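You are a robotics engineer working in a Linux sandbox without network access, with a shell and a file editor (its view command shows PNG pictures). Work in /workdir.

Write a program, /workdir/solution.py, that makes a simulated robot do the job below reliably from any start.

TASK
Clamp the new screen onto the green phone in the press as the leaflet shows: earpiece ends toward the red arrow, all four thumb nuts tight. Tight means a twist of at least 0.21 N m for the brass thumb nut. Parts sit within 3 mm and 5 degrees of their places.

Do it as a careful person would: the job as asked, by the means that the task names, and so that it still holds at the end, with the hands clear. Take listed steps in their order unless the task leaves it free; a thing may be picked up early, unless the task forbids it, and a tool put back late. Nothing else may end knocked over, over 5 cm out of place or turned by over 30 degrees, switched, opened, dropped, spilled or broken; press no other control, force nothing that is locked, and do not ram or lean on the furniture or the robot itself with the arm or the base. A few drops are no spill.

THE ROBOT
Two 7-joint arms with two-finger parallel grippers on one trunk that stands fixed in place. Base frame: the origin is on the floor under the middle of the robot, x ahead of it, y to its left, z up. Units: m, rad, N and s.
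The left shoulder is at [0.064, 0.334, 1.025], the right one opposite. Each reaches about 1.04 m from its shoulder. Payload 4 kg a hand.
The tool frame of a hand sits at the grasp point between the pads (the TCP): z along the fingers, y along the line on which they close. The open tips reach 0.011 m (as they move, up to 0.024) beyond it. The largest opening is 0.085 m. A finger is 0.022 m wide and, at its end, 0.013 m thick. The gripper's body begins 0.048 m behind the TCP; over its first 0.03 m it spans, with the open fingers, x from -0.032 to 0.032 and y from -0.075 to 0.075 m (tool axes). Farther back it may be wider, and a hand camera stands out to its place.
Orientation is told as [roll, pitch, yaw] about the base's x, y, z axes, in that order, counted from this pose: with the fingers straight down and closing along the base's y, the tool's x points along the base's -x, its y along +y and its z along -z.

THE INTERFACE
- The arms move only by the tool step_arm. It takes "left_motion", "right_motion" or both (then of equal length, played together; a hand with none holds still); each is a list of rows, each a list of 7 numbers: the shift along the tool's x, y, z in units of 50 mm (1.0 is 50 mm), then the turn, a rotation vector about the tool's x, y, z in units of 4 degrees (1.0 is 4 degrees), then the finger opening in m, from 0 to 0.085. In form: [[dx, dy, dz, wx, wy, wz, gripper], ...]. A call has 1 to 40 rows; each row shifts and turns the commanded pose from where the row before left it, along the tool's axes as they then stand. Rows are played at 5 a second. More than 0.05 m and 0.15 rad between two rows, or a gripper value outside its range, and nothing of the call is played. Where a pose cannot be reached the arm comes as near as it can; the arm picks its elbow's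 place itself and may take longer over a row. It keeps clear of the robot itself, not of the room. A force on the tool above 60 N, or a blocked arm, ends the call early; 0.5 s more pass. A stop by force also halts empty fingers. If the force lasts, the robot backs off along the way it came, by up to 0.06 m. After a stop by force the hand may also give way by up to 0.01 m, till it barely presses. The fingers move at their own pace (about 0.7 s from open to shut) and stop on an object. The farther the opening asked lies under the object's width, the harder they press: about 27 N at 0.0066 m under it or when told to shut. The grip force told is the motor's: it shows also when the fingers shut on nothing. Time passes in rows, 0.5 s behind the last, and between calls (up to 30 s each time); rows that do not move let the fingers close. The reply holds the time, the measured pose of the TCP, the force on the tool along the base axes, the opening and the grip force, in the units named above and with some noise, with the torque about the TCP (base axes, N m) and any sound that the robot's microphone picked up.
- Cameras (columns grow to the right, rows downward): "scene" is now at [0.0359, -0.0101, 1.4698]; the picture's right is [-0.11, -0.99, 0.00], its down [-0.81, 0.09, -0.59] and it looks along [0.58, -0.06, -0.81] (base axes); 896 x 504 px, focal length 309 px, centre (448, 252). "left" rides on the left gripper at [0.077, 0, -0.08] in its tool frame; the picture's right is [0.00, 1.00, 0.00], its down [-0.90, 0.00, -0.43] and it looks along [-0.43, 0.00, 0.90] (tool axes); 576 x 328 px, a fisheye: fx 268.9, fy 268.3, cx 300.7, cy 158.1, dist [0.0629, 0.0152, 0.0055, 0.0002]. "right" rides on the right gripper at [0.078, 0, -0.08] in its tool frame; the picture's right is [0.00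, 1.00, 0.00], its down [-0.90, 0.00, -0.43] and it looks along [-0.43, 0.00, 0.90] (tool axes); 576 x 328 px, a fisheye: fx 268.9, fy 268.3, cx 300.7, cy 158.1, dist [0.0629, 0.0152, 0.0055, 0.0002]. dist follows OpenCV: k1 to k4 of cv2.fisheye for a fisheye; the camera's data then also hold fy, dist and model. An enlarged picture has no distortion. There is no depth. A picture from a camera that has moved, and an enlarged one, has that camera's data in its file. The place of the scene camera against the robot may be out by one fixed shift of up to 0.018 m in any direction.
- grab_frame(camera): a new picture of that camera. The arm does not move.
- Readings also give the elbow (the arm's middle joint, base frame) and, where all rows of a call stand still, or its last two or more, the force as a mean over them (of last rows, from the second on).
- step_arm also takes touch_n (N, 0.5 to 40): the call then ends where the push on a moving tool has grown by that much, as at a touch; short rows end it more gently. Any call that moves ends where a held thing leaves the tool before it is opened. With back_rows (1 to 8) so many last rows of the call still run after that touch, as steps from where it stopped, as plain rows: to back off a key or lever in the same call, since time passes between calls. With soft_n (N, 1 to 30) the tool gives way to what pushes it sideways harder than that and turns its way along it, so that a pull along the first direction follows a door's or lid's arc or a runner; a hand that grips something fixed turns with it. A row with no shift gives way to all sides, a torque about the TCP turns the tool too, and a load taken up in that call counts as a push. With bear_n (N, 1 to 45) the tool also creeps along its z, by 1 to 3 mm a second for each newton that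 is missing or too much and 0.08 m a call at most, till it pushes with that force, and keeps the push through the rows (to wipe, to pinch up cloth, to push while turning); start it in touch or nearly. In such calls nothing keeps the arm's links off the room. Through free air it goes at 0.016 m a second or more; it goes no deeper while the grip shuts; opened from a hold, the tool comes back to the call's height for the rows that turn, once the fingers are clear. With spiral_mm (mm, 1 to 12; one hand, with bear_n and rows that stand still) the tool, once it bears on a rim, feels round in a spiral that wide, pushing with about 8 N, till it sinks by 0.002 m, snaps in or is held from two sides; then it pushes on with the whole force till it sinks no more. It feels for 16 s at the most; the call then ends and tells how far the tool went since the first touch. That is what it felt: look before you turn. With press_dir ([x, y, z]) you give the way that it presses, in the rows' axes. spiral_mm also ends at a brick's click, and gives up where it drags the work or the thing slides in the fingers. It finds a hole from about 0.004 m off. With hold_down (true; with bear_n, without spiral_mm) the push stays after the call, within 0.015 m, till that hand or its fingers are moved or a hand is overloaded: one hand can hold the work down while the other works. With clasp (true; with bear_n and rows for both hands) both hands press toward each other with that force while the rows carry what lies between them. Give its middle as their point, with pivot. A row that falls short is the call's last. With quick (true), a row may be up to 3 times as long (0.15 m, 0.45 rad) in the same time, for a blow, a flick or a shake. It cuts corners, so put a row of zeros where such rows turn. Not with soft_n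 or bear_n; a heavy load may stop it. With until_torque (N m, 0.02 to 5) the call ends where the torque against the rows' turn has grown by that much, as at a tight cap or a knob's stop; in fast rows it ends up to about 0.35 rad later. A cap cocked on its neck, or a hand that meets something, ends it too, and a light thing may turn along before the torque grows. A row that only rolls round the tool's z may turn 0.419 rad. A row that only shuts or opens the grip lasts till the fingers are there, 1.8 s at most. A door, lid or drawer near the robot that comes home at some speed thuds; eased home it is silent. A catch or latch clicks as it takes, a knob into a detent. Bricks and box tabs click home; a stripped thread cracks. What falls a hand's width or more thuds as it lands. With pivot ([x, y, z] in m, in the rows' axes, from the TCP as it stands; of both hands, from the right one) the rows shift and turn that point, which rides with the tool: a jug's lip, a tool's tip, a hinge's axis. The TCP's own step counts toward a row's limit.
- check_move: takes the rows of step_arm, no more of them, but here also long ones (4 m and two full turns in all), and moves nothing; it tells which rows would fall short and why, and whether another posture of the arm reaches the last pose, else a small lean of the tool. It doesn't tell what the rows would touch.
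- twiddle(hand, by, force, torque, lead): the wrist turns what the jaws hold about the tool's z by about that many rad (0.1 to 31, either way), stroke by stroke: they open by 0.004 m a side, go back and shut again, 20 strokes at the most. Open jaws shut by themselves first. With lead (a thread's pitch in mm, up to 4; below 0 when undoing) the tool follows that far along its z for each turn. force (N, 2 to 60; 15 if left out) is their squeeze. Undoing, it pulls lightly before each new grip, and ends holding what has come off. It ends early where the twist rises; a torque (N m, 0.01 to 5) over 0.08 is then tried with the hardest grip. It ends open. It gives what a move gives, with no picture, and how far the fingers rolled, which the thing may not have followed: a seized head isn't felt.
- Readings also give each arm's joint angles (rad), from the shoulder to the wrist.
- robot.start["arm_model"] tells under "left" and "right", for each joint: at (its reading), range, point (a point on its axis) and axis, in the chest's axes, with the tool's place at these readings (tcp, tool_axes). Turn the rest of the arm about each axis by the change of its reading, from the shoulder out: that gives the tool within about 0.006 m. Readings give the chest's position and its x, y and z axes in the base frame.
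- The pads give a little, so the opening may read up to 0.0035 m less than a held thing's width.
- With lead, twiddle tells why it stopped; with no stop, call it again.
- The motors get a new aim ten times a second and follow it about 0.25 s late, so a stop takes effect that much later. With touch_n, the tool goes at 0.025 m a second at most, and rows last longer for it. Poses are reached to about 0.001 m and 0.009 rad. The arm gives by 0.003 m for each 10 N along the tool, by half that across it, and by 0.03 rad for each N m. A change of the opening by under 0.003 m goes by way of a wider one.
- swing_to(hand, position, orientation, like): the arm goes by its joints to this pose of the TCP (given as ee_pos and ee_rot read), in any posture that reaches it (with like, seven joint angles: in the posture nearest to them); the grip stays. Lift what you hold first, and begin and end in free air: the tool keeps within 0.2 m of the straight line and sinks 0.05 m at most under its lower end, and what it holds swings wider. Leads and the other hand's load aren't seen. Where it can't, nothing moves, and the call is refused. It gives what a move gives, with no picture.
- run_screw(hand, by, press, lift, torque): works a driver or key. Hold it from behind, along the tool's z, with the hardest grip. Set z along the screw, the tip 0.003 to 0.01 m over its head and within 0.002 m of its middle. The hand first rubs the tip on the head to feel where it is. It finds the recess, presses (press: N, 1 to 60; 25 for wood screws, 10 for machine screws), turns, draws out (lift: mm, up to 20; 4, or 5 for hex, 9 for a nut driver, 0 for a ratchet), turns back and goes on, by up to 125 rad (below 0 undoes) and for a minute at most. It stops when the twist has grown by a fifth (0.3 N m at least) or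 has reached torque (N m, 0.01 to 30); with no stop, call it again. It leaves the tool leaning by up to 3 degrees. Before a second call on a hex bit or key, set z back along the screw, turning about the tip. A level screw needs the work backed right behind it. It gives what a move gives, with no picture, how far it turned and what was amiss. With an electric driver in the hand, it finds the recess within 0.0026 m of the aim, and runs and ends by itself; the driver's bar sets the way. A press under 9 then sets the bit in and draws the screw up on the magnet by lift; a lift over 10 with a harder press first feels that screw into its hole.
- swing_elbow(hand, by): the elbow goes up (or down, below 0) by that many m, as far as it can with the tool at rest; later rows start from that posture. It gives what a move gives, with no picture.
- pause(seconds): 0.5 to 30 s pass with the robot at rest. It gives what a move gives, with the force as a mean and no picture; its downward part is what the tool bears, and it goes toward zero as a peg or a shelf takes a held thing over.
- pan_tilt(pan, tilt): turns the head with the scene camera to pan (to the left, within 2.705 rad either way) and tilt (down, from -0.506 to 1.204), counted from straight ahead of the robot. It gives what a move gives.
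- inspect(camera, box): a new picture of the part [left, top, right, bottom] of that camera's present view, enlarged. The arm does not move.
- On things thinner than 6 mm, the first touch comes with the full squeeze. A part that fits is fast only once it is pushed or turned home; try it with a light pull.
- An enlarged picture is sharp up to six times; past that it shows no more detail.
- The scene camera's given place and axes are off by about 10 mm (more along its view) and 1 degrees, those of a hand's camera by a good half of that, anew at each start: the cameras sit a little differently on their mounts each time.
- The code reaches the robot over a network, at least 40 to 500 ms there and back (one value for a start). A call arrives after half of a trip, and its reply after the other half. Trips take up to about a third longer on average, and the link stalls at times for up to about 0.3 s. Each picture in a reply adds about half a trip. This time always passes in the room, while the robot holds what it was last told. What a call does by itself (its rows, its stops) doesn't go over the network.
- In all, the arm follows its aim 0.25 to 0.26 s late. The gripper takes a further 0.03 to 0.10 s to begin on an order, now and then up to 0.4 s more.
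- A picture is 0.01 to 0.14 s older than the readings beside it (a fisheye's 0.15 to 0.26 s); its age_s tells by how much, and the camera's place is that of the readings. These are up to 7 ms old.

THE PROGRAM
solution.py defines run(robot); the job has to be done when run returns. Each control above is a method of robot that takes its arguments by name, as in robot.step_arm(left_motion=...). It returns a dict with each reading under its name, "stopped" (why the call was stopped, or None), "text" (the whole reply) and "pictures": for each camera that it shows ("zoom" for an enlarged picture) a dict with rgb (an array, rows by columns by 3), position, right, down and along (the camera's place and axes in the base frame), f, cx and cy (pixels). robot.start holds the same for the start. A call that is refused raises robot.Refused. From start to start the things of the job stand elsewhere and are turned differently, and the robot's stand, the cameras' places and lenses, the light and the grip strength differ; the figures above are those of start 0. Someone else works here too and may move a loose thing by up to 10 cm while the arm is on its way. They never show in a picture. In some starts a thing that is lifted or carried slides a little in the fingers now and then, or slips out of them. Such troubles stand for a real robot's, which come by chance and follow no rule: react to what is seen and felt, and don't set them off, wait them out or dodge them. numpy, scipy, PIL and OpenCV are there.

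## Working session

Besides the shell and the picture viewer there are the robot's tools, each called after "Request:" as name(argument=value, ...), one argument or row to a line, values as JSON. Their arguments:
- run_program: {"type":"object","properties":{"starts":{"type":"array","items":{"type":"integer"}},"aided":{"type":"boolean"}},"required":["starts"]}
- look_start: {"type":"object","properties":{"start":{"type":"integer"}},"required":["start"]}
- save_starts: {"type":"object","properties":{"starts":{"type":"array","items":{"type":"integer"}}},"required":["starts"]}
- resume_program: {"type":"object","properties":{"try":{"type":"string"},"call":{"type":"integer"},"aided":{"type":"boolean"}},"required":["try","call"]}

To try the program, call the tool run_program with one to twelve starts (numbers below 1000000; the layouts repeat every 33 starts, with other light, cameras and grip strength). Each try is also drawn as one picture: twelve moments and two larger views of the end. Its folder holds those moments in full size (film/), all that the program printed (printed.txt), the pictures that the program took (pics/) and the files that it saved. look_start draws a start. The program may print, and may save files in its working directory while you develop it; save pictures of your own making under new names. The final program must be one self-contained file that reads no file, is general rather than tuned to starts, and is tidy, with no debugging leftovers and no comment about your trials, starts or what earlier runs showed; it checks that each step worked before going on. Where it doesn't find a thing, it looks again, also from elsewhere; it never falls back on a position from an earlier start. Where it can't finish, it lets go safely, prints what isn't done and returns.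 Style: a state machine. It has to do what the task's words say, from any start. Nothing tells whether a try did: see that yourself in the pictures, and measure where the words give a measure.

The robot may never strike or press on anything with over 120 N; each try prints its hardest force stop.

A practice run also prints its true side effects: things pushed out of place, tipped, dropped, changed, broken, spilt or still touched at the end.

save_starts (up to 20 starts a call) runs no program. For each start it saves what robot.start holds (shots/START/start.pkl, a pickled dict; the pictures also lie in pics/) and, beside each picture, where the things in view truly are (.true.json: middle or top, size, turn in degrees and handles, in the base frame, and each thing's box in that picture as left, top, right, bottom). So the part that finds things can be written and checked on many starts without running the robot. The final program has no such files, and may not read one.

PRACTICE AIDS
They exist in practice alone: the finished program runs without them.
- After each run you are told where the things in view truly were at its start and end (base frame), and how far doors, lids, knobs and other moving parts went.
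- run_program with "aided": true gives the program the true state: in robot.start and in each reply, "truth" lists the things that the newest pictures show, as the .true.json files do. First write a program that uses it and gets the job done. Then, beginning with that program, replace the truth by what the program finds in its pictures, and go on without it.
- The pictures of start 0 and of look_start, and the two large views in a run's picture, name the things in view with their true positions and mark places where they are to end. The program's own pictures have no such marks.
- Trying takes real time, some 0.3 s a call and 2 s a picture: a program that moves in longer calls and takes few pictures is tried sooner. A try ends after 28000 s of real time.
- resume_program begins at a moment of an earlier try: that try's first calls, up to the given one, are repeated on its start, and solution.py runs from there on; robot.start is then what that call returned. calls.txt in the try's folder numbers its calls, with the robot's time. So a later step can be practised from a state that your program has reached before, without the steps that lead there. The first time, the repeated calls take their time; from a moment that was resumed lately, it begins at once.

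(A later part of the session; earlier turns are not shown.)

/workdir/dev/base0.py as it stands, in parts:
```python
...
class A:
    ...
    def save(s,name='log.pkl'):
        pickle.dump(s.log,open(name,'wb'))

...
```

```bash
cd /workdir; d=$(ls -d runs/* | tail -1); cat $d/printed.txt | sed -e 's/ T \[[^]]*\]//' -e 's/ elb.*\] / /' | cut -c1-220
```

```text
t 5.4 left [0.3496, 0.3514, 1.0269] [-0.002, 0.001, 0.0] F [0.6, 0.1, -0.6] w 0.0849 0.0 q [1.299, -0.136, 1.271, 1.96, 0.136, 1.225, 3.063] None
like [ 0.3181  0.2515  0.      1.5549  0.0001  1.3354 -0.3182] 2.0781006364600785e-06
t 12.2 right [0.4495, -0.1986, 1.0498] [0.004, -0.005, 3.139] F [0.5, 0.0, -0.5] w 0.0853 0.0 q [0.321, 0.257, 0.0, 1.546, 0.002, 1.344, -0.323] None
t 14.3 right [0.5796, -0.1613, 0.8854] [-0.003, 0.001, -3.136] F [-0.1, -0.3, 0.4] w 0.0853 0.0 q [0.312, 0.696, 0.005, 1.379, -0.007, 1.065, -0.3] None
t 15.3 right [0.5791, -0.161, 0.8859] [-0.005, 0.004, -3.137] F [-0.1, 0.2, 0.2] w 0.0853 0.1 q [0.314, 0.695, 0.005, 1.382, -0.007, 1.061, -0.3] None
   zoom press [175, 0, 425, 223] f 526.9 tool from cam [ 0.5789 -0.1593  0.8857] [-0.0035  0.0031 -3.1363]
t 16.8 right [0.5326, -0.1592, 0.8536] [-0.001, 0.349, 3.137] F [0.2, 0.0, -0.1] w 0.0853 0.1 q [0.557, 0.52, 0.175, 1.957, 0.155, 0.356, -0.56] None
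t 17.8 right [0.5321, -0.159, 0.853] [0.002, 0.347, 3.14] F [-0.5, -0.6, -0.3] w 0.0853 0.0 q [0.559, 0.522, 0.175, 1.955, 0.157, 0.358, -0.56] None
   zoom press [165, 0, 436, 250] f 480.4 tool from cam [ 0.5319 -0.1593  0.8533] [0.0005 0.3489 3.139 ]
t 20.4 right [0.6108, -0.1405, 0.8623] [0.259, -0.169, 2.359] F [0.6, -0.8, 0.5] w 0.0853 0.1 q [0.384, 1.072, 0.218, 0.726, -0.199, 1.667, -0.997] None
t 21.5 right [0.6107, -0.1407, 0.8623] [0.258, -0.169, 2.359] F [0.2, -0.2, 0.1] w 0.0853 0.0 q [0.382, 1.07, 0.218, 0.728, -0.197, 1.665, -0.995] None
   zoom press [147, 0, 424, 222] f 466.8 tool from cam [ 0.6092 -0.1403  0.8634] [ 0.2586 -0.1674  2.3601]
t 23.9 right [0.5918, -0.1402, 0.8642] [0.003, -0.003, 1.56] F [0.1, -0.3, -0.4] w 0.0853 0.1 q [0.562, 0.784, 0.417, 1.332, -0.33, 1.096, -1.682] None
t 24.9 right [0.5918, -0.14, 0.8644] [0.004, -0.003, 1.564] F [-0.1, 0.2, 0.0] w 0.0853 0.1 q [0.562, 0.785, 0.417, 1.33, -0.33, 1.098, -1.682] None
   zoom press [164, 0, 441, 230] f 468.3 tool from cam [ 0.5903 -0.1392  0.8653] [0.0043 0.0001 1.5637]
t 26.9 right [0.5861, -0.1054, 0.855] [-0.265, 0.261, 1.052] F [0.5, -0.2, -0.1] w 0.0853 0.1 q [0.929, 0.949, 0.719, 1.227, -0.216, 1.175, -2.403] None
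t 27.9 right [0.5858, -0.105, 0.855] [-0.264, 0.261, 1.056] F [-0.2, 0.9, -0.1] w 0.0853 0.1 q [0.929, 0.948, 0.717, 1.227, -0.216, 1.175, -2.4] None
   zoom press [182, 0, 446, 251] f 494.0 tool from cam [ 0.5866 -0.1043  0.8562] [-0.2637  0.26    1.0553]
t 30.9 right [0.5925, -0.1621, 0.9417] [-0.003, -0.002, 2.259] F [-0.7, 0.6, 1.0] w 0.0853 0.1 q [0.445, 0.675, 0.276, 1.244, -0.185, 1.244, -1.049] None
t 31.9 right [0.5926, -0.1624, 0.9418] [-0.003, -0.002, 2.258] F [0.2, -0.7, -0.3] w 0.0853 0.0 q [0.445, 0.675, 0.278, 1.244, -0.183, 1.244, -1.051] None
   zoom press [200, 7, 402, 202] f 672.9 tool from cam [ 0.5917 -0.1622  0.943 ] [-0.0025 -0.0021  2.2588]
t 35.7 right [0.5978, -0.1963, 0.8617] [-0.263, -0.006, -2.351] F [0.4, 0.4, 0.1] w 0.0853 0.1 q [0.021, 0.878, -0.227, 1.157, -0.038, 1.276, 0.623] None
t 36.7 right [0.5995, -0.1957, 0.8628] [-0.26, -0.005, -2.353] F [-0.2, 0.5, 0.7] w 0.0853 0.0 q [0.023, 0.876, -0.225, 1.159, -0.038, 1.276, 0.62] None
   zoom press [178, 0, 446, 231] f 485.8 tool from cam [ 0.5982 -0.1957  0.8634] [-0.2601 -0.0059 -2.3536]
t 38.9 right [0.5879, -0.1785, 0.8657] [-0.001, -0.003, -1.568] F [-1.1, 0.5, 0.1] w 0.0853 0.2 q [0.098, 0.761, -0.326, 1.375, 0.262, 1.047, 1.1] None
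t 39.9 right [0.5882, -0.1789, 0.8653] [0.0, -0.002, -1.573] F [-0.1, 0.1, -0.1] w 0.0853 0.1 q [0.098, 0.763, -0.326, 1.375, 0.26, 1.047, 1.098] None
   zoom press [163, 0, 439, 231] f 470.3 tool from cam [ 0.5877 -0.1771  0.8652] [-0.0004 -0.0015 -1.5726]
t 42.5 right [0.623, -0.1803, 0.8589] [0.0, 0.183, -0.519] F [-0.2, -0.3, -0.5] w 0.0853 0.0 q [-0.059, 0.998, -0.628, 1.028, 0.384, 1.361, 2.168] None
t 43.6 right [0.6232, -0.1798, 0.8592] [0.002, 0.181, -0.52] F [-0.1, -0.6, 0.3] w 0.0853 0.1 q [-0.058, 0.997, -0.627, 1.028, 0.384, 1.361, 2.164] None
   zoom press [163, 0, 438, 245] f 472.4 tool from cam [ 0.6228 -0.1802  0.8596] [ 0.0035  0.1835 -0.5214]
t 46.2 right [0.5601, -0.1599, 0.8694] [0.005, -0.001, -1.577] F [-0.3, -0.2, 0.0] w 0.0853 0.0 q [0.134, 0.71, -0.33, 1.463, 0.255, 1.007, 1.037] None
t 47.2 right [0.56, -0.1598, 0.8695] [0.004, 0.001, -1.576] F [-0.2, 1.2, -0.3] w 0.0853 0.1 q [0.134, 0.71, -0.332, 1.463, 0.257, 1.007, 1.038] None
   zoom bracket [377, 61, 450, 140] f 1689.7 tool from cam [ 0.5589 -0.1591  0.8701] [ 0.0035  0.0004 -1.5741]
   zoom bracket [232, 152, 306, 215] f 2033.5 tool from cam [ 0.5589 -0.1591  0.8701] [ 0.0035  0.0004 -1.5741]
t 48.7 right [0.4709, -0.1294, 0.851] [0.004, -0.002, -1.568] F [-0.2, -1.1, -0.6] w 0.0853 0.1 q [0.229, 0.606, -0.337, 1.752, 0.264, 0.826, 0.885] None
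t 49.7 right [0.4713, -0.1291, 0.8508] [-0.001, -0.001, -1.569] F [0.7, 0.4, -0.9] w 0.0853 0.0 q [0.225, 0.609, -0.339, 1.749, 0.26, 0.829, 0.888] None
   zoom phone [187, 0, 396, 167] f 642.1 tool from cam [ 0.4692 -0.1295  0.8516] [-0.0013  0.0004 -1.5688]
   zoom phone [207, 90, 277, 157] f 2069.4 tool from cam [ 0.4692 -0.1295  0.8516] [-0.0013  0.0004 -1.5688]
t 51.9 right [0.6776, -0.2003, 0.8487] [-0.003, 0.001, -1.572] F [0.3, 0.3, -1.4] w 0.0853 0.0 q [0.073, 0.967, -0.319, 0.995, 0.276, 1.22, 1.216] None
t 52.9 right [0.6773, -0.2004, 0.8488] [0.0, 0.0, -1.569] F [0.2, 0.4, -0.1] w 0.0853 0.0 q [0.073, 0.963, -0.318, 1.004, 0.278, 1.213, 1.215] None
   zoom screen [227, 0, 424, 183] f 680.0 tool from cam [ 0.6778 -0.1999  0.8499] [ 0.0018 -0.0013 -1.5682]
t 55.7 right [0.603, -0.3919, 0.8711] [0.0, -0.001, -1.567] F [0.6, -0.4, 0.0] w 0.0853 0.1 q [-0.307, 0.75, -0.353, 1.384, 0.274, 1.056, 1.482] None
t 57.5 right [0.6026, -0.3903, 0.8711] [0.0, 0.001, -1.569] F [0.2, -0.5, 0.5] w 0.0853 0.0 q [-0.311, 0.75, -0.353, 1.384, 0.274, 1.056, 1.484] None
   zoom plate [183, 1, 421, 228] f 557.6 tool from cam [ 0.6012 -0.3914  0.8721] [ 0.0013 -0.0014 -1.5687]
t 59.0 right [0.4676, -0.3451, 0.8308] [0.003, -0.002, -1.566] F [-0.9, -0.6, 0.4] w 0.0853 0.1 q [-0.288, 0.565, -0.351, 1.934, 0.297, 0.688, 1.33] None
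t 60.0 right [0.4679, -0.3451, 0.8306] [0.001, -0.001, -1.57] F [-0.1, 0.3, 0.2] w 0.0853 0.1 q [-0.29, 0.569, -0.353, 1.93, 0.295, 0.693, 1.333] None
   zoom nut [253, 118, 342, 198] f 1716.7 tool from cam [ 0.4673 -0.346   0.8311] [-0.0013 -0.0017 -1.5673]
t 61.4 right [0.5218, -0.2766, 0.8302] [-0.002, 0.0, -1.579] F [-0.1, 0.3, 0.7] w 0.0853 0.1 q [-0.105, 0.661, -0.337, 1.733, 0.291, 0.798, 1.194] None
t 62.5 right [0.5197, -0.2737, 0.7748] [0.001, -0.001, -1.57] F [0.1, -0.1, 1.1] w 0.0853 0.0 q [-0.077, 0.756, -0.297, 1.782, 0.339, 0.653, 1.157] None
t 63.9 right [0.5196, -0.2737, 0.7748] [0.003, -0.001, -1.57] F [0.2, -0.8, -0.1] w 0.0853 0.0 q [-0.077, 0.756, -0.297, 1.784, 0.339, 0.651, 1.157] None
t 67.3 right [0.5198, -0.2737, 0.7498] [0.001, -0.001, -1.57] F [-0.5, -0.3, 0.3] w 0.0853 0.2 q [-0.063, 0.801, -0.276, 1.791, 0.356, 0.599, 1.141] stopped in row 14 (right hand): the force on the tool changed by as muc
   >> ["stopped in row 14 (right hand): the force on the tool changed by as much as was asked; the commanded pose now lies on the row's line, as far along as the tool got"]
t 68.5 right [0.5199, -0.2737, 0.7499] [0.003, -0.001, -1.57] F [-0.4, -0.2, -1.2] w 0.0853 0.1 q [-0.063, 0.801, -0.276, 1.791, 0.358, 0.597, 1.141] None
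   zoom touch0.085 [158, 103, 442, 324] f 450.0 tool from cam [ 0.5201 -0.2729  0.75  ] [ 0.0002 -0.0021 -1.5683]
t 70.0 right [0.5211, -0.2764, 0.7752] [-0.003, 0.002, -1.568] F [0.0, -0.7, 0.5] w 0.0724 0.1 q [-0.084, 0.759, -0.304, 1.773, 0.337, 0.665, 1.164] None
t 71.4 right [0.5211, -0.2763, 0.7752] [-0.003, 0.002, -1.568] F [-0.1, 1.1, 0.7] w 0.0724 0.1 q [-0.084, 0.759, -0.304, 1.773, 0.337, 0.665, 1.164] None
t 74.4 right [0.5215, -0.2768, 0.7554] [-0.003, 0.002, -1.568] F [0.0, -0.7, 0.6] w 0.0724 0.1 q [-0.075, 0.794, -0.286, 1.784, 0.354, 0.616, 1.152] stopped in row 12 (right hand): the force on the tool changed by as muc
   >> ["stopped in row 12 (right hand): the force on the tool changed by as much as was asked; the commanded pose now lies on the row's line, as far along as the tool got"]
t 75.5 right [0.5215, -0.2768, 0.7554] [-0.003, 0.002, -1.568] F [-0.5, 0.1, 0.8] w 0.0724 0.0 q [-0.075, 0.796, -0.286, 1.784, 0.353, 0.618, 1.152] None
   zoom touch0.072 [159, 89, 435, 312] f 472.8 tool from cam [ 0.5194 -0.2763  0.7562] [-0.0053  0.0019 -1.5695]
t 77.0 right [0.5175, -0.2745, 0.7763] [-0.003, 0.002, -1.568] F [-0.6, -0.5, 0.1] w 0.0624 0.2 q [-0.086, 0.752, -0.305, 1.787, 0.34, 0.658, 1.159] None
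t 78.4 right [0.5174, -0.2745, 0.7761] [-0.003, 0.002, -1.568] F [0.4, -0.8, -0.1] w 0.0624 0.1 q [-0.086, 0.752, -0.305, 1.787, 0.34, 0.658, 1.159] None
t 81.1 right [0.5179, -0.2737, 0.758] [-0.003, 0.002, -1.568] F [0.7, -0.4, 0.8] w 0.0624 0.1 q [-0.072, 0.787, -0.29, 1.791, 0.353, 0.618, 1.145] stopped in row 10 (right hand): the force on the tool changed by as much 
   >> ["stopped in row 10 (right hand): the force on the tool changed by as much as was asked; the commanded pose now lies on the row's line, as far along as the tool got"]
t 82.2 right [0.5179, -0.2737, 0.7581] [-0.003, 0.002, -1.568] F [-0.5, 0.2, 0.7] w 0.0624 0.1 q [-0.072, 0.787, -0.29, 1.789, 0.353, 0.62, 1.145] None
   zoom touch0.062 [170, 97, 438, 311] f 490.0 tool from cam [ 0.5179 -0.2738  0.7585] [-0.0031  0.0005 -1.5688]
t 83.3 right [0.5199, -0.2756, 0.7746] [0.006, -0.008, -1.568] F [-0.6, 0.6, 0.0] w 0.0523 0.0 q [-0.07, 0.754, -0.293, 1.785, 0.349, 0.649, 1.143] None
t 84.7 right [0.5201, -0.2756, 0.7744] [0.006, -0.008, -1.568] F [-0.1, -0.1, 0.6] w 0.0523 0.0 q [-0.07, 0.754, -0.293, 1.785, 0.349, 0.651, 1.143] None
t 87.1 right [0.5225, -0.2763, 0.7609] [0.004, -0.008, -1.568] F [-0.8, -0.3, 0.1] w 0.0523 0.1 q [-0.065, 0.784, -0.283, 1.784, 0.36, 0.623, 1.138] stopped in row 9 (right hand): the force on the tool changed by as much
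   >> ["stopped in row 9 (right hand): the force on the tool changed by as much as was asked; the commanded pose now lies on the row's line, as far along as the tool got"]
t 88.2 right [0.5225, -0.2762, 0.7609] [0.006, -0.008, -1.568] F [-0.8, 0.1, -0.3] w 0.0523 0.4 q [-0.063, 0.782, -0.283, 1.785, 0.361, 0.621, 1.136] None
   zoom touch0.052 [161, 88, 426, 304] f 500.5 tool from cam [ 0.521  -0.2748  0.7595] [ 0.0047 -0.0083 -1.57  ]
t 89.2 right [0.5188, -0.2726, 0.7744] [-0.004, 0.002, -1.574] F [-0.3, -0.6, 0.4] w 0.0363 0.1 q [-0.08, 0.756, -0.305, 1.784, 0.34, 0.66, 1.148] None
t 90.6 right [0.5189, -0.2726, 0.7742] [-0.004, 0.002, -1.574] F [0.5, 0.6, -1.0] w 0.0363 0.1 q [-0.08, 0.757, -0.305, 1.782, 0.34, 0.66, 1.148] None
t 92.8 right [0.5182, -0.2733, 0.7621] [-0.004, 0.002, -1.574] F [-0.2, 1.0, 0.0] w 0.0363 0.1 q [-0.073, 0.778, -0.295, 1.787, 0.351, 0.632, 1.14] stopped in row 8 (right hand): the force on the tool changed by as much 
   >> ["stopped in row 8 (right hand): the force on the tool changed by as much as was asked; the commanded pose now lies on the row's line, as far along as the tool got"]
t 93.9 right [0.5182, -0.2732, 0.7621] [-0.004, 0.002, -1.574] F [0.2, 0.3, -0.1] w 0.0363 0.1 q [-0.073, 0.778, -0.295, 1.785, 0.351, 0.634, 1.14] None
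   zoom touch0.036 [173, 96, 433, 306] f 510.6 tool from cam [ 0.5192 -0.2725  0.7636] [-0.006   0.0014 -1.5749]
t 95.4 right [0.5207, -0.2739, 0.7763] [0.001, 0.0, -1.574] F [0.3, 0.4, -0.2] w 0.0242 0.1 q [-0.082, 0.752, -0.305, 1.782, 0.344, 0.656, 1.148] None
t 96.8 right [0.5206, -0.274, 0.7761] [0.001, 0.0, -1.574] F [-0.1, -0.3, 0.7] w 0.0242 0.2 q [-0.082, 0.754, -0.304, 1.782, 0.344, 0.656, 1.148] None
t 99.0 right [0.5208, -0.2764, 0.7643] [0.001, 0.0, -1.574] F [0.2, 0.0, 0.6] w 0.0242 0.1 q [-0.079, 0.777, -0.295, 1.785, 0.354, 0.628, 1.141] stopped in row 7 (right hand): the force on the tool changed by as much as 
   >> ["stopped in row 7 (right hand): the force on the tool changed by as much as was asked; the commanded pose now lies on the row's line, as far along as the tool got"]
t 100.1 right [0.5208, -0.2764, 0.7643] [0.001, 0.0, -1.574] F [0.1, 0.0, -0.1] w 0.0242 0.0 q [-0.077, 0.777, -0.293, 1.787, 0.354, 0.628, 1.141] None
   zoom touch0.024 [168, 86, 427, 300] f 516.5 tool from cam [ 0.5195 -0.2752  0.7641] [ 0.0031 -0.0001 -1.5742]
t 101.5 right [0.519, -0.2728, 0.7744] [0.001, 0.0, -1.574] F [-0.3, 0.4, -0.6] w 0.0002 19.6 q [-0.079, 0.754, -0.304, 1.785, 0.346, 0.653, 1.143] None
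t 103.0 right [0.519, -0.2729, 0.7744] [0.001, 0.0, -1.574] F [-0.5, 0.7, -0.2] w 0.0002 19.7 q [-0.079, 0.754, -0.304, 1.785, 0.346, 0.653, 1.143] None
t 105.1 right [0.5191, -0.274, 0.7635] [0.001, 0.0, -1.574] F [0.8, -0.9, 1.3] w 0.0002 19.8 q [-0.075, 0.775, -0.295, 1.791, 0.356, 0.625, 1.138] stopped in row 8 (right hand): the force on the tool changed by as much a
   >> ["stopped in row 8 (right hand): the force on the tool changed by as much as was asked; the commanded pose now lies on the row's line, as far along as the tool got"]
t 106.2 right [0.519, -0.274, 0.7635] [0.001, 0.0, -1.574] F [-0.7, -0.3, 0.2] w 0.0002 20.1 q [-0.075, 0.775, -0.293, 1.792, 0.356, 0.625, 1.136] None
   zoom touch0 [172, 93, 430, 303] f 517.0 tool from cam [ 0.5198 -0.2748  0.7651] [ 0.0024 -0.0007 -1.574 ]
t 108.0 right [0.5207, -0.2756, 0.9013] [-0.001, 0.0, -1.566] F [0.4, -0.2, 0.6] w 0.0002 20.0 q [-0.15, 0.553, -0.403, 1.656, 0.251, 0.983, 1.237] None
```

```bash
cd /workdir; cat > dev/mont.py <<'EOF'
import sys
from PIL import Image, ImageDraw
def mont(ims,out,cols=3,size=None,labels=None):
    ims=[Image.open(i) if isinstance(i,str) else Image.fromarray(i) for i in ims]
    if size: ims=[i.resize((size,int(i.size[1]*size/i.size[0])),Image.LANCZOS) for i in ims]
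    w=max(i.size[0] for i in ims); h=max(i.size[1] for i in ims)
    W=Image.new('RGB',(w*min(cols,len(ims)),h*((len(ims)+cols-1)//cols)))
    for k,i in enumerate(ims):
        i=i.convert('RGB')
        if labels: ImageDraw.Draw(i).text((4,4),str(labels[k]),fill=(255,0,255))
        W.paste(i,((k%cols)*w,(k//cols)*h))
    W.save(out)
EOF
cd dev; python3 -c "
import pickle
from mont import mont
L=pickle.load(open('../runs/005_start0/log.pkl','rb'))
print([(i,l['tag']) for i,l in enumerate(L)])
mont([L[i]['pic']['rgb'] for i in (10,11,12,13,14,15,16,17,23)],'../pics/z.png')
mont([L[i]['pic']['rgb'] for i in (0,1,2,3,5,9)],'../pics/z2.png')
"
```

```text
[(0, 'over'), (1, 'press'), (2, 'press'), (3, 'press'), (4, 'press'), (5, 'press'), (6, 'press'), (7, 'press'), (8, 'press'), (9, 'press'), (10, 'bracket'), (11, 'bracket'), (12, 'phone'), (13, 'phone'), (14, 'screen'), (15, 'plate'), (16, 'nut'), (17, 'touch0.085'), (18, 'touch0.072'), (19, 'touch0.062'), (20, 'touch0.052'), (21, 'touch0.036'), (22, 'touch0.024'), (23, 'touch0')]
```

View /workdir/pics/z.png

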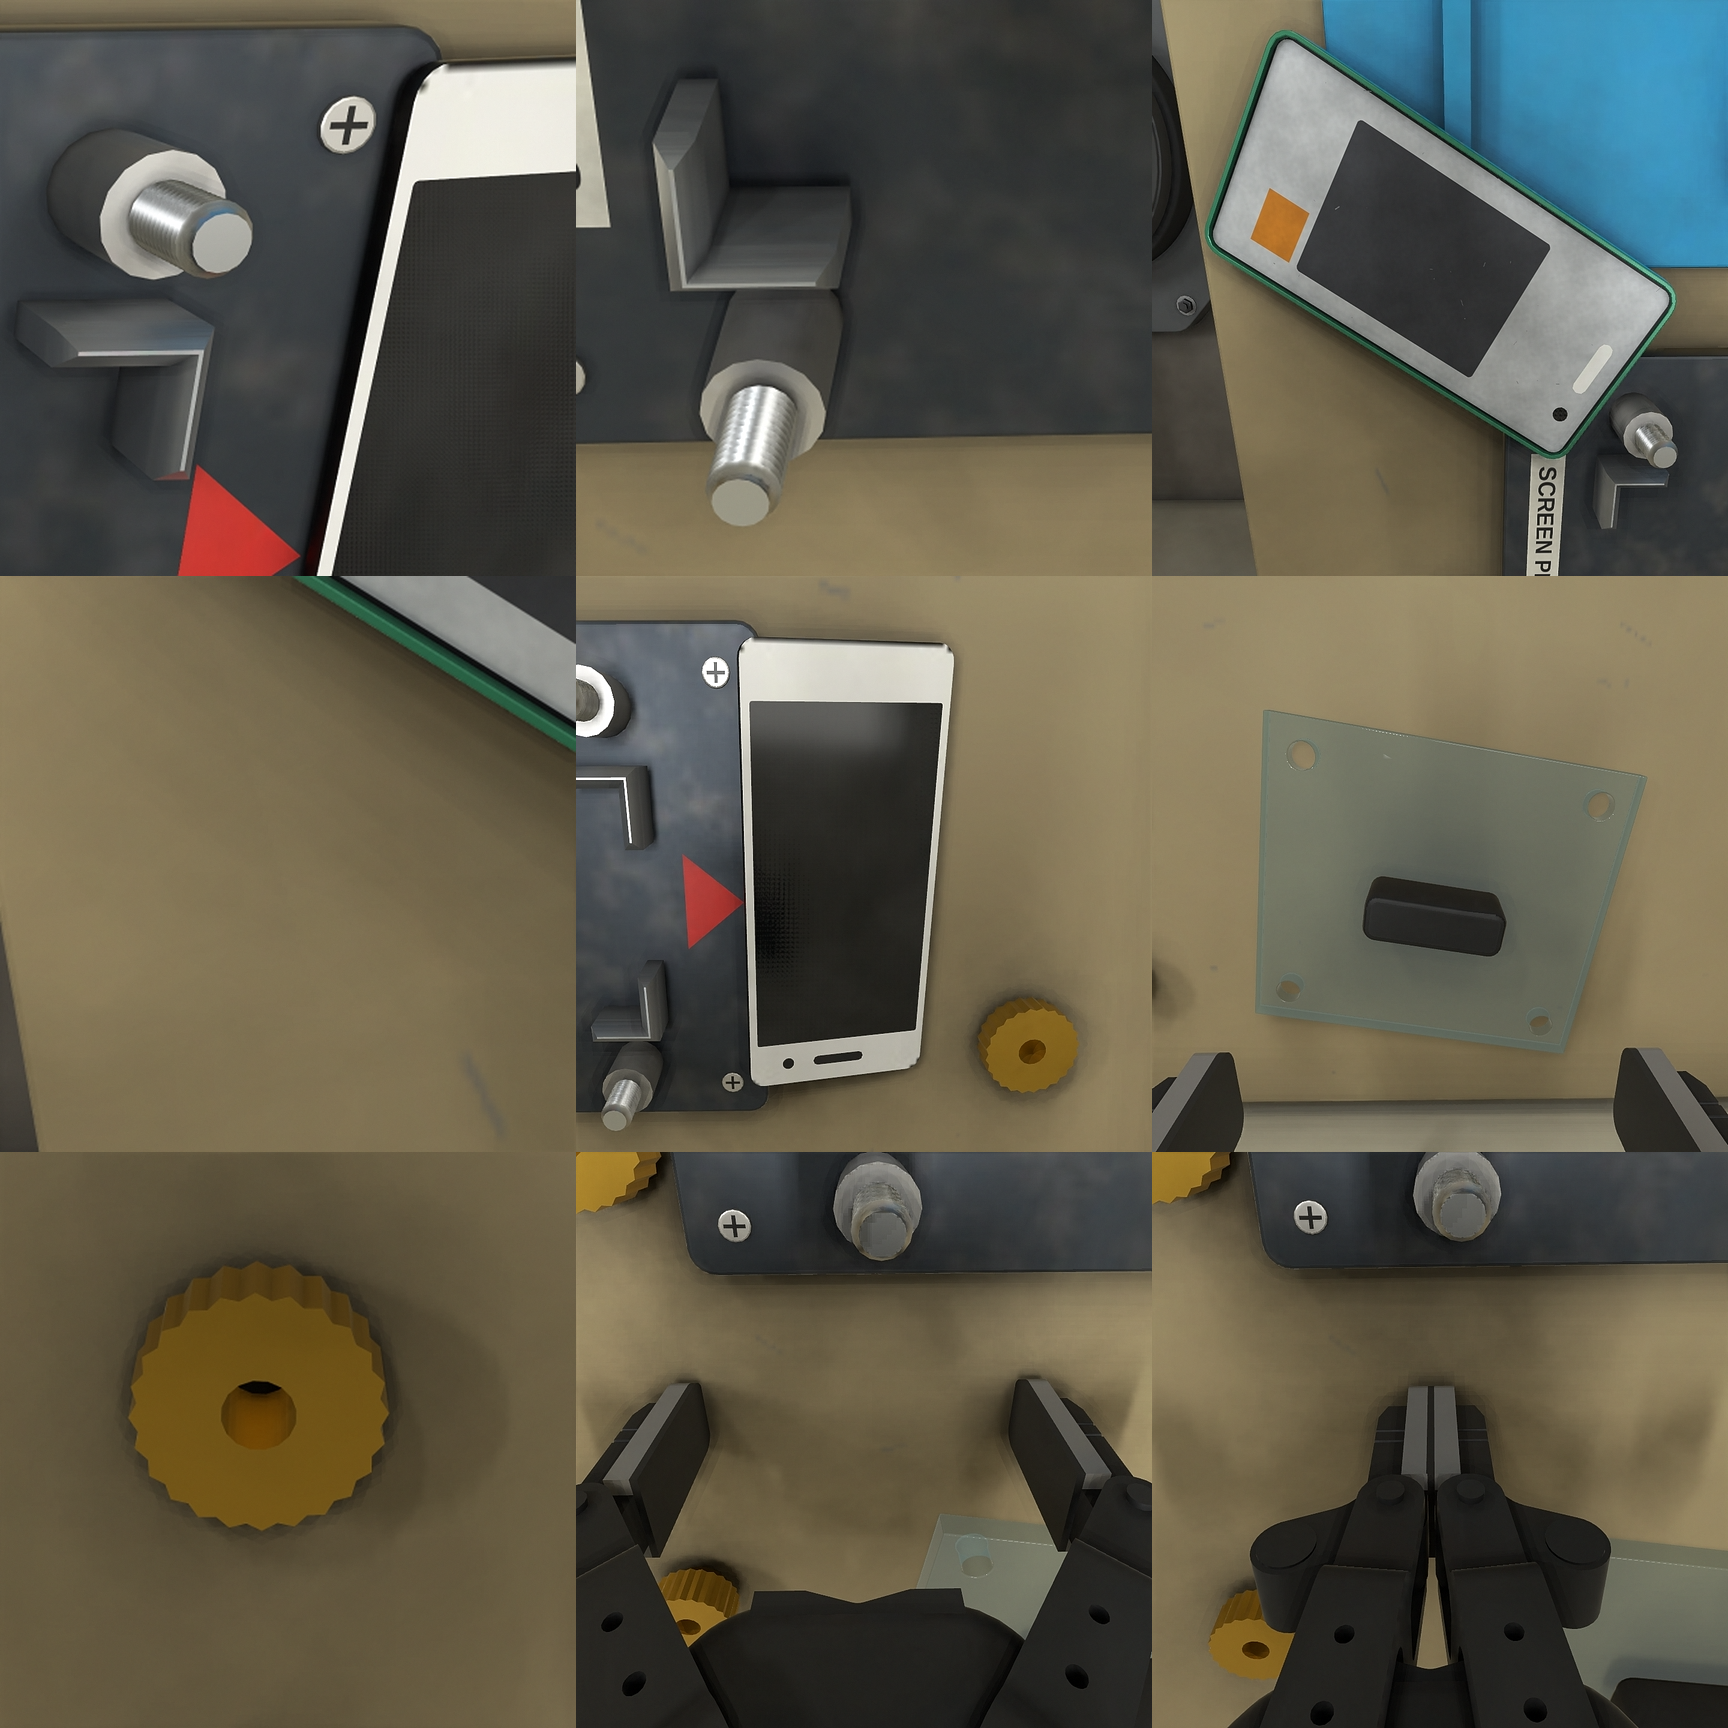

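View /workdir/pics/z2.png

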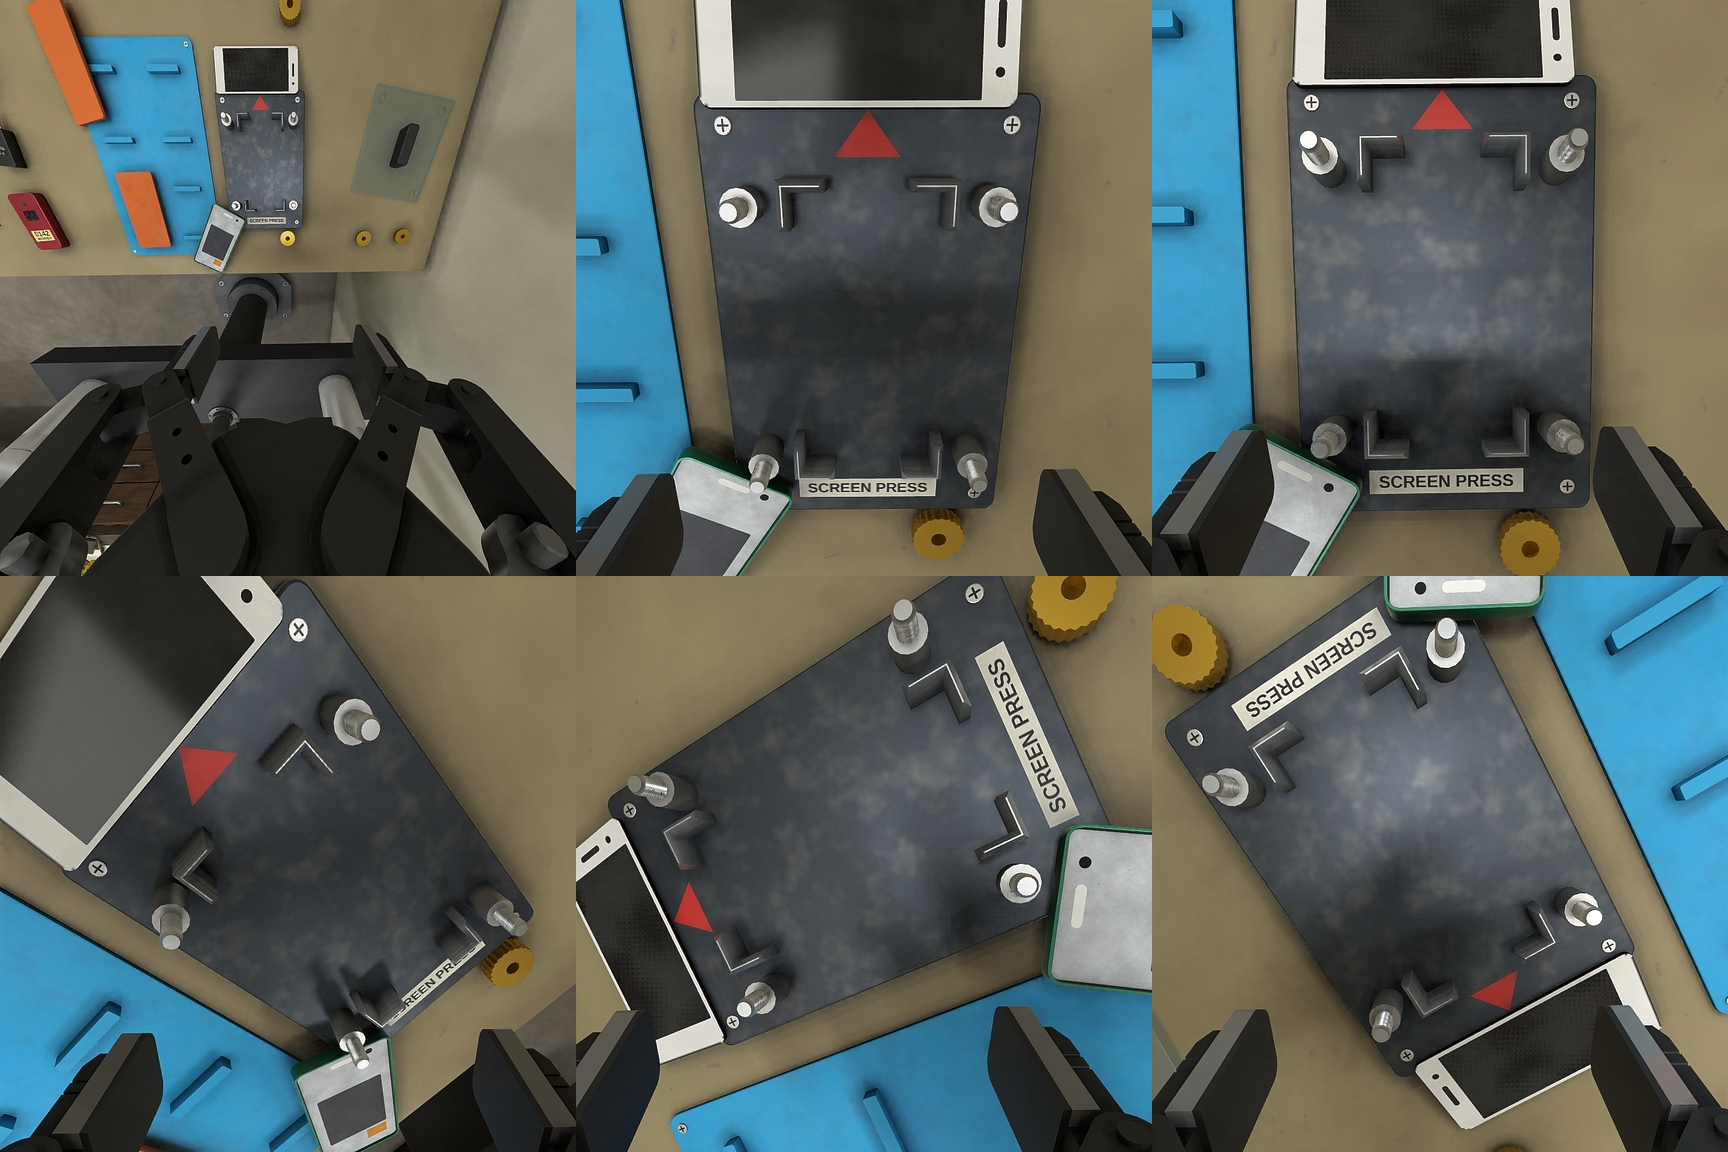

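```bash
cd /workdir/dev; cat > ba0.py <<'EOF'
import pickle,numpy as np,cv2
from scipy.optimize import least_squares
from scipy.spatial.transform import Rotation as Rot
np.set_printoptions(precision=2,suppress=True,linewidth=160)
L=pickle.load(open('../runs/005_start0/log.pkl','rb'))
def cam(p,d):
    C=np.array([p['right'],p['down'],p['along']]).T
    return p['position']+C@d[:3], C@Rot.from_rotvec(d[3:]).as_matrix()
def proj(p,d,X):
    c,C=cam(p,d); x=(X-c)@C
    return np.c_[p['cx']+p['f']*x[:,0]/x[:,2],p['cy']+p['f']*x[:,1]/x[:,2]]
obs={1:(576,0,dict(sFL=(723,125),sFR=(1012,124),at=(867,112),aL=(835,157),aR=(901,157),tFL=(728,212),tFR=(1009,212),tNL=(758,487),tNR=(979,484))),
2:(1152,0,dict(sFL=(1311,103),sFR=(1572,100),sNR=(1567,486),at=(1442,90),aL=(1412,129),aR=(1473,129),l1=(1369,471),l2=(1523,468),l3=(1523,492),l4=(1370,494),tFL=(1309,139),tFR=(1578,137),tNL=(1321,447),tNR=(1574,446))),
5:(576,576,dict(sNR=(975,593),sFR=(629,810),sFL=(733,1022),at=(674,921),aR=(689,883),aL=(713,934),tNR=(903,608),tFR=(635,782),tFL=(746,1007),tNL=(1025,887),l2=(976,654),l3=(1003,642),l4=(1079,817),l1=(1048,827))),
9:(1152,576,dict(sNR=(1195,738),sFL=(1609,946),sFR=(1406,1056),tNR=(1211,783),tNL=(1446,628),tFL=(1593,917),tFR=(1382,1029),aL=(1517,971),aR=(1472,996),at=(1511,1010),l3=(1231,708),l2=(1248,730),l1=(1391,630),l4=(1377,608)))}
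names=sorted({k for o in obs.values() for k in o[2]})
def res(x):
    d=x[:6]; P=dict(zip(names,x[6:].reshape(-1,3))); r=[]
    for i,(ox,oy,o) in obs.items():
        u=proj(L[i]['pic'],d,np.array([P[k] for k in o])); r.append((u-(np.array(list(o.values()))-[ox,oy])).ravel())
    return np.concatenate(r)
x=least_squares(res,np.r_[np.zeros(6),np.tile([0.59,-0.16,0.76],len(names))]).x
print('mount',x[:3]*1000,np.degrees(x[3:6]),'rms',res(x).std())
for n,p in zip(names,x[6:].reshape(-1,3)): print(n,p*1000)
np.save('d0.npy',x[:6])
EOF
python3 ba0.py
```

```text
mount [  2.17  12.67 -31.26] [ 0.46  0.81 -2.31] rms 1.3489128752899708
aL [ 658.04 -146.91  754.03]
aR [ 659.34 -174.84  754.1 ]
at [ 675.21 -159.88  755.7 ]
l1 [ 496.5  -131.65  763.8 ]
l2 [ 497.19 -208.37  752.78]
l3 [ 485.25 -209.28  750.71]
l4 [ 481.73 -131.13  751.25]
sFL [ 667.81 -100.03  753.52]
sFR [ 673.37 -220.09  756.07]
sNR [ 489.15 -230.85  752.94]
tFL [ 637.62 -109.41  791.47]
tFR [ 642.35 -214.03  793.03]
tNL [ 515.01 -115.42  791.43]
tNR [ 519.31 -222.04  789.3 ]
```

```bash
cd /workdir/dev; cat >> ba0.py <<'EOF'
x=least_squares(res,x,loss='cauchy',f_scale=0.5).x
print('mount',x[:3]*1000,np.degrees(x[3:6]))
r=res(x).reshape(-1,2);k=0
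for i,(ox,oy,o) in obs.items():
    print(i,{n:r[k+j].round(1).tolist() for j,n in enumerate(o)}); k+=len(o)
for n,p in zip(names,x[6:].reshape(-1,3)): print(n,p*1000)
EOF
python3 ba0.py | tail -19
```

```text
mount [  1.57  13.28 -38.33] [ 0.33  1.04 -2.83]
1 {'sFL': [-0.0, 0.0], 'sFR': [5.2, 0.0], 'at': [0.1, 0.1], 'aL': [1.5, 0.0], 'aR': [0.0, 0.1], 'tFL': [-0.3, -0.0], 'tFR': [0.2, 0.1], 'tNL': [-0.2, 0.1], 'tNR': [4.4, 0.1]}
2 {'sFL': [-0.1, -1.0], 'sFR': [-0.5, -0.1], 'sNR': [0.2, -0.3], 'at': [-2.6, -1.2], 'aL': [0.0, -0.6], 'aR': [-2.7, -1.4], 'l1': [-3.5, 0.6], 'l2': [-0.1, 0.2], 'l3': [0.3, -2.8], 'l4': [-1.2, -2.1], 'tFL': [0.2, 1.0], 'tFR': [-2.3, -0.1], 'tNL': [-0.0, -0.5], 'tNR': [0.2, -0.2]}
5 {'sNR': [-0.0, 0.1], 'sFR': [1.7, -0.5], 'sFL': [0.1, -0.3], 'at': [0.3, 1.2], 'aR': [0.4, 0.2], 'aL': [0.1, -2.5], 'tNR': [8.2, 3.1], 'tFR': [2.8, 2.7], 'tFL': [-0.1, 0.1], 'tNL': [0.2, -3.4], 'l2': [0.0, 3.0], 'l3': [-0.0, 0.1], 'l4': [0.0, -2.0], 'l1': [-0.0, 0.5]}
9 {'sNR': [-2.0, -0.3], 'sFL': [-0.0, -0.0], 'sFR': [0.0, 0.2], 'tNR': [0.1, -0.2], 'tNL': [-0.2, 3.8], 'tFL': [-0.1, 0.1], 'tFR': [-0.0, 5.5], 'aL': [0.2, -0.3], 'aR': [-0.7, 0.3], 'at': [-0.2, 0.1], 'l3': [0.0, -0.2], 'l2': [-2.6, 0.2], 'l1': [-0.3, 0.2], 'l4': [-0.0, 0.0]}
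aL [ 659.81 -146.3   754.25]
aR [ 661.4  -174.21  755.03]
at [ 677.51 -158.59  756.79]
l1 [ 494.49 -131.56  768.11]
l2 [ 495.18 -210.39  753.85]
l3 [ 482.6  -212.16  749.64]
l4 [ 478.62 -131.59  752.14]
sFL [669.36 -97.7  754.22]
sFR [ 676.84 -222.04  754.71]
sNR [ 487.21 -233.64  754.73]
tFL [ 638.46 -107.48  792.66]
tFR [ 644.84 -214.73  794.14]
tNL [ 512.62 -115.38  792.47]
tNR [ 515.53 -226.68  783.75]
```

```bash
cd /workdir/dev; cat > ba1.py <<'EOF'
exec(open('ba0.py').read().split('def res')[0])
for i in obs: print({k:v for k,v in L[i]['pic'].items() if k!='rgb'})
def run(mode):
    def res(x):
        d=x[:6]; k=x[6:10]; pv=x[10:34].reshape(4,6); P=dict(zip(names,x[34:].reshape(-1,3))); r=[]
        for j,(i,(ox,oy,o)) in enumerate(obs.items()):
            p=L[i]['pic']
            c,C=cam(p,d+pv[j]); X=(np.array([P[k] for k in o])-c)@C
            xy=X[:,:2]/X[:,2:]; r2=(xy**2).sum(1,keepdims=True)
            u=np.array([p['cx'],p['cy']])+p['f']*xy*(1+k[:2])*(1+k[2]*r2)
            r.append((u-(np.array(list(o.values()))-[ox,oy])).ravel())
        return np.concatenate(r+[d*[100,100,100,30,30,30],k*(1 if 'k' in mode else 1e5),pv.ravel()*(50 if 'p' in mode else 1e6)])
    x=least_squares(res,np.r_[np.zeros(34),np.tile([0.59,-0.16,0.76],len(names))]).x
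    print(mode,'mount',x[:3]*1000,np.degrees(x[3:6]),'k',x[6:10]*100,'rms',res(x)[:-34].std())
    if 'p' in mode: print(x[10:34].reshape(4,6)*[1000,1000,1000,57,57,57])
    return x
for m in ('k','p','kp'): x=run(m)
for n,p in zip(names,x[34:].reshape(-1,3)): print(n,p*1000)
EOF
python3 ba1.py
```

```text
{'position': array([ 0.66, -0.16,  0.97]), 'right': array([ 0.01, -1.  , -0.  ]), 'down': array([-0.9 , -0.01,  0.43]), 'along': array([-0.43,  0.  , -0.9 ]), 'f': 526.9, 'cx': 289.5, 'cy': 401.6, 'age_s': 0.156}
{'position': array([ 0.58, -0.16,  0.96]), 'right': array([-0., -1.,  0.]), 'down': array([-1. ,  0. ,  0.1]), 'along': array([-0.1, -0. , -1. ]), 'f': 480.4, 'cx': 288.2, 'cy': 364.8, 'age_s': 0.171}
{'position': array([ 0.54, -0.14,  0.95]), 'right': array([-0.87,  0.42, -0.25]), 'down': array([0.39, 0.91, 0.17]), 'along': array([ 0.3 ,  0.05, -0.95]), 'f': 494.0, 'cx': 254.5, 'cy': 366.9, 'age_s': 0.179}
{'position': array([ 0.57, -0.15,  0.95]), 'right': array([0.5 , 0.87, 0.  ]), 'down': array([ 0.84, -0.48,  0.26]), 'along': array([ 0.23, -0.13, -0.97]), 'f': 472.4, 'cx': 288.3, 'cy': 369.0, 'age_s': 0.176}
k mount [  1.22  11.87 -19.09] [ 0.05  1.09 -2.06] k [-7.64 -7.   -3.47  0.  ] rms 1.2679148961207856
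p mount [1.09 3.12 0.6 ] [0.33 0.31 0.27] k [-0.  0.  0.  0.] rms 0.8897660184194294
[[ 1.06  1.51 -0.34 -0.33  0.19  0.11]
 [ 0.78  3.69  0.79  0.41 -0.07  0.  ]
 [ 1.29  2.65  1.83 -0.11  0.   -0.02]
 [ 1.22  4.64  0.12  0.15 -0.01 -0.  ]]
kp mount [1.22 4.24 0.89] [0.6  0.58 0.43] k [-7.11 -7.06 -0.31 -0.  ] rms 0.7761280047900172
[[ 0.88  3.09 -1.31  0.79  0.23  0.23]
 [ 1.31  4.2   2.09 -0.2  -0.18 -0.  ]
 [ 1.37  3.73  1.67 -0.34  0.61 -0.  ]
 [ 1.32  5.93  1.1  -0.04 -0.46 -0.06]]
aL [ 661.09 -151.32  733.61]
aR [ 661.17 -179.77  733.22]
at [ 677.71 -165.3   735.44]
l1 [ 499.33 -128.44  744.38]
l2 [ 496.61 -204.78  734.95]
l3 [ 484.74 -205.07  733.1 ]
l4 [ 483.92 -126.99  731.23]
sFL [ 673.   -104.43  733.95]
sFR [ 673.49 -226.8   734.19]
sNR [ 487.82 -226.48  735.61]
tFL [ 640.93 -113.25  773.27]
tFR [ 640.66 -217.49  773.92]
tNL [ 519.81 -113.82  773.81]
tNR [ 519.37 -218.38  773.24]
```

```bash
cd /workdir/dev; sed -i "s/^names=/for o in obs.values():\n    for k in list(o[2]):\n        if k[0]=='l': del o[2][k]\nnames=/" ba0.py; sed -i "s/^for i in obs: print.*//; s/('k','p','kp')/('','k','p')/" ba1.py; python3 ba1.py
```

```text
 mount [  1.7   10.01 -16.68] [ 0.45  0.87 -1.89] k [-0.  0.  0. -0.] rms 1.3538215086286296
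k mount [  1.57  11.04 -15.81] [ 0.21  0.99 -2.07] k [-5.57 -5.48 -1.75 -0.  ] rms 1.296364102312079
p mount [1.11 3.16 0.6 ] [0.35 0.32 0.26] k [ 0. -0.  0. -0.] rms 0.8438550565947627
[[ 1.07  1.52 -0.3  -0.31  0.19  0.1 ]
 [ 0.88  3.69  0.75  0.38 -0.07 -0.04]
 [ 1.3   2.81  1.84 -0.08 -0.01  0.05]
 [ 1.18  4.63  0.12  0.14 -0.   -0.02]]
aL [ 650.86 -151.45  750.35]
aR [ 650.98 -176.03  749.98]
at [ 665.58 -163.53  751.34]
sFL [ 661.23 -110.81  750.38]
sFR [ 661.88 -216.73  750.49]
sNR [ 500.29 -217.51  749.73]
tFL [ 634.49 -117.74  783.06]
tFR [ 634.56 -210.06  783.32]
tNL [ 527.39 -118.82  785.62]
tNR [ 526.95 -210.79  783.62]
```

```bash
cd /workdir/dev; cat > ba2.py <<'EOF'
import pickle,numpy as np,cv2,sys
from scipy.optimize import least_squares
from scipy.spatial.transform import Rotation as Rot
from mont import mont
np.set_printoptions(precision=2,suppress=True,linewidth=160)
L=pickle.load(open('../runs/005_start0/log.pkl','rb'))
def cam(p,d):
    C=np.array([p['right'],p['down'],p['along']]).T
    return p['position']+C@d[:3], C@Rot.from_rotvec(d[3:]).as_matrix()
def proj(p,d,X):
    c,C=cam(p,d); x=(X-c)@C
    return np.c_[p['cx']+p['f']*x[:,0]/x[:,2],p['cy']+p['f']*x[:,1]/x[:,2]]
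res_=0.0004
def rect(p,d,z=0.752):
    xs=0.70-res_*np.arange(600); ys=-0.06-res_*np.arange(500)
    X=np.stack([*np.meshgrid(xs,ys,indexing='ij'),np.full((600,500),z)],-1).reshape(-1,3)
    u=proj(p,d,X).astype(np.float32).reshape(600,500,2)
    return cv2.remap(p['rgb'],u,None,cv2.INTER_CUBIC)
if __name__=='__main__':
    d=np.zeros(6)
    mont([rect(L[i]['pic'],d) for i in range(1,9)],'../pics/z.png',cols=4)
EOF
python3 ba2.py
```

```text
(no output)
```

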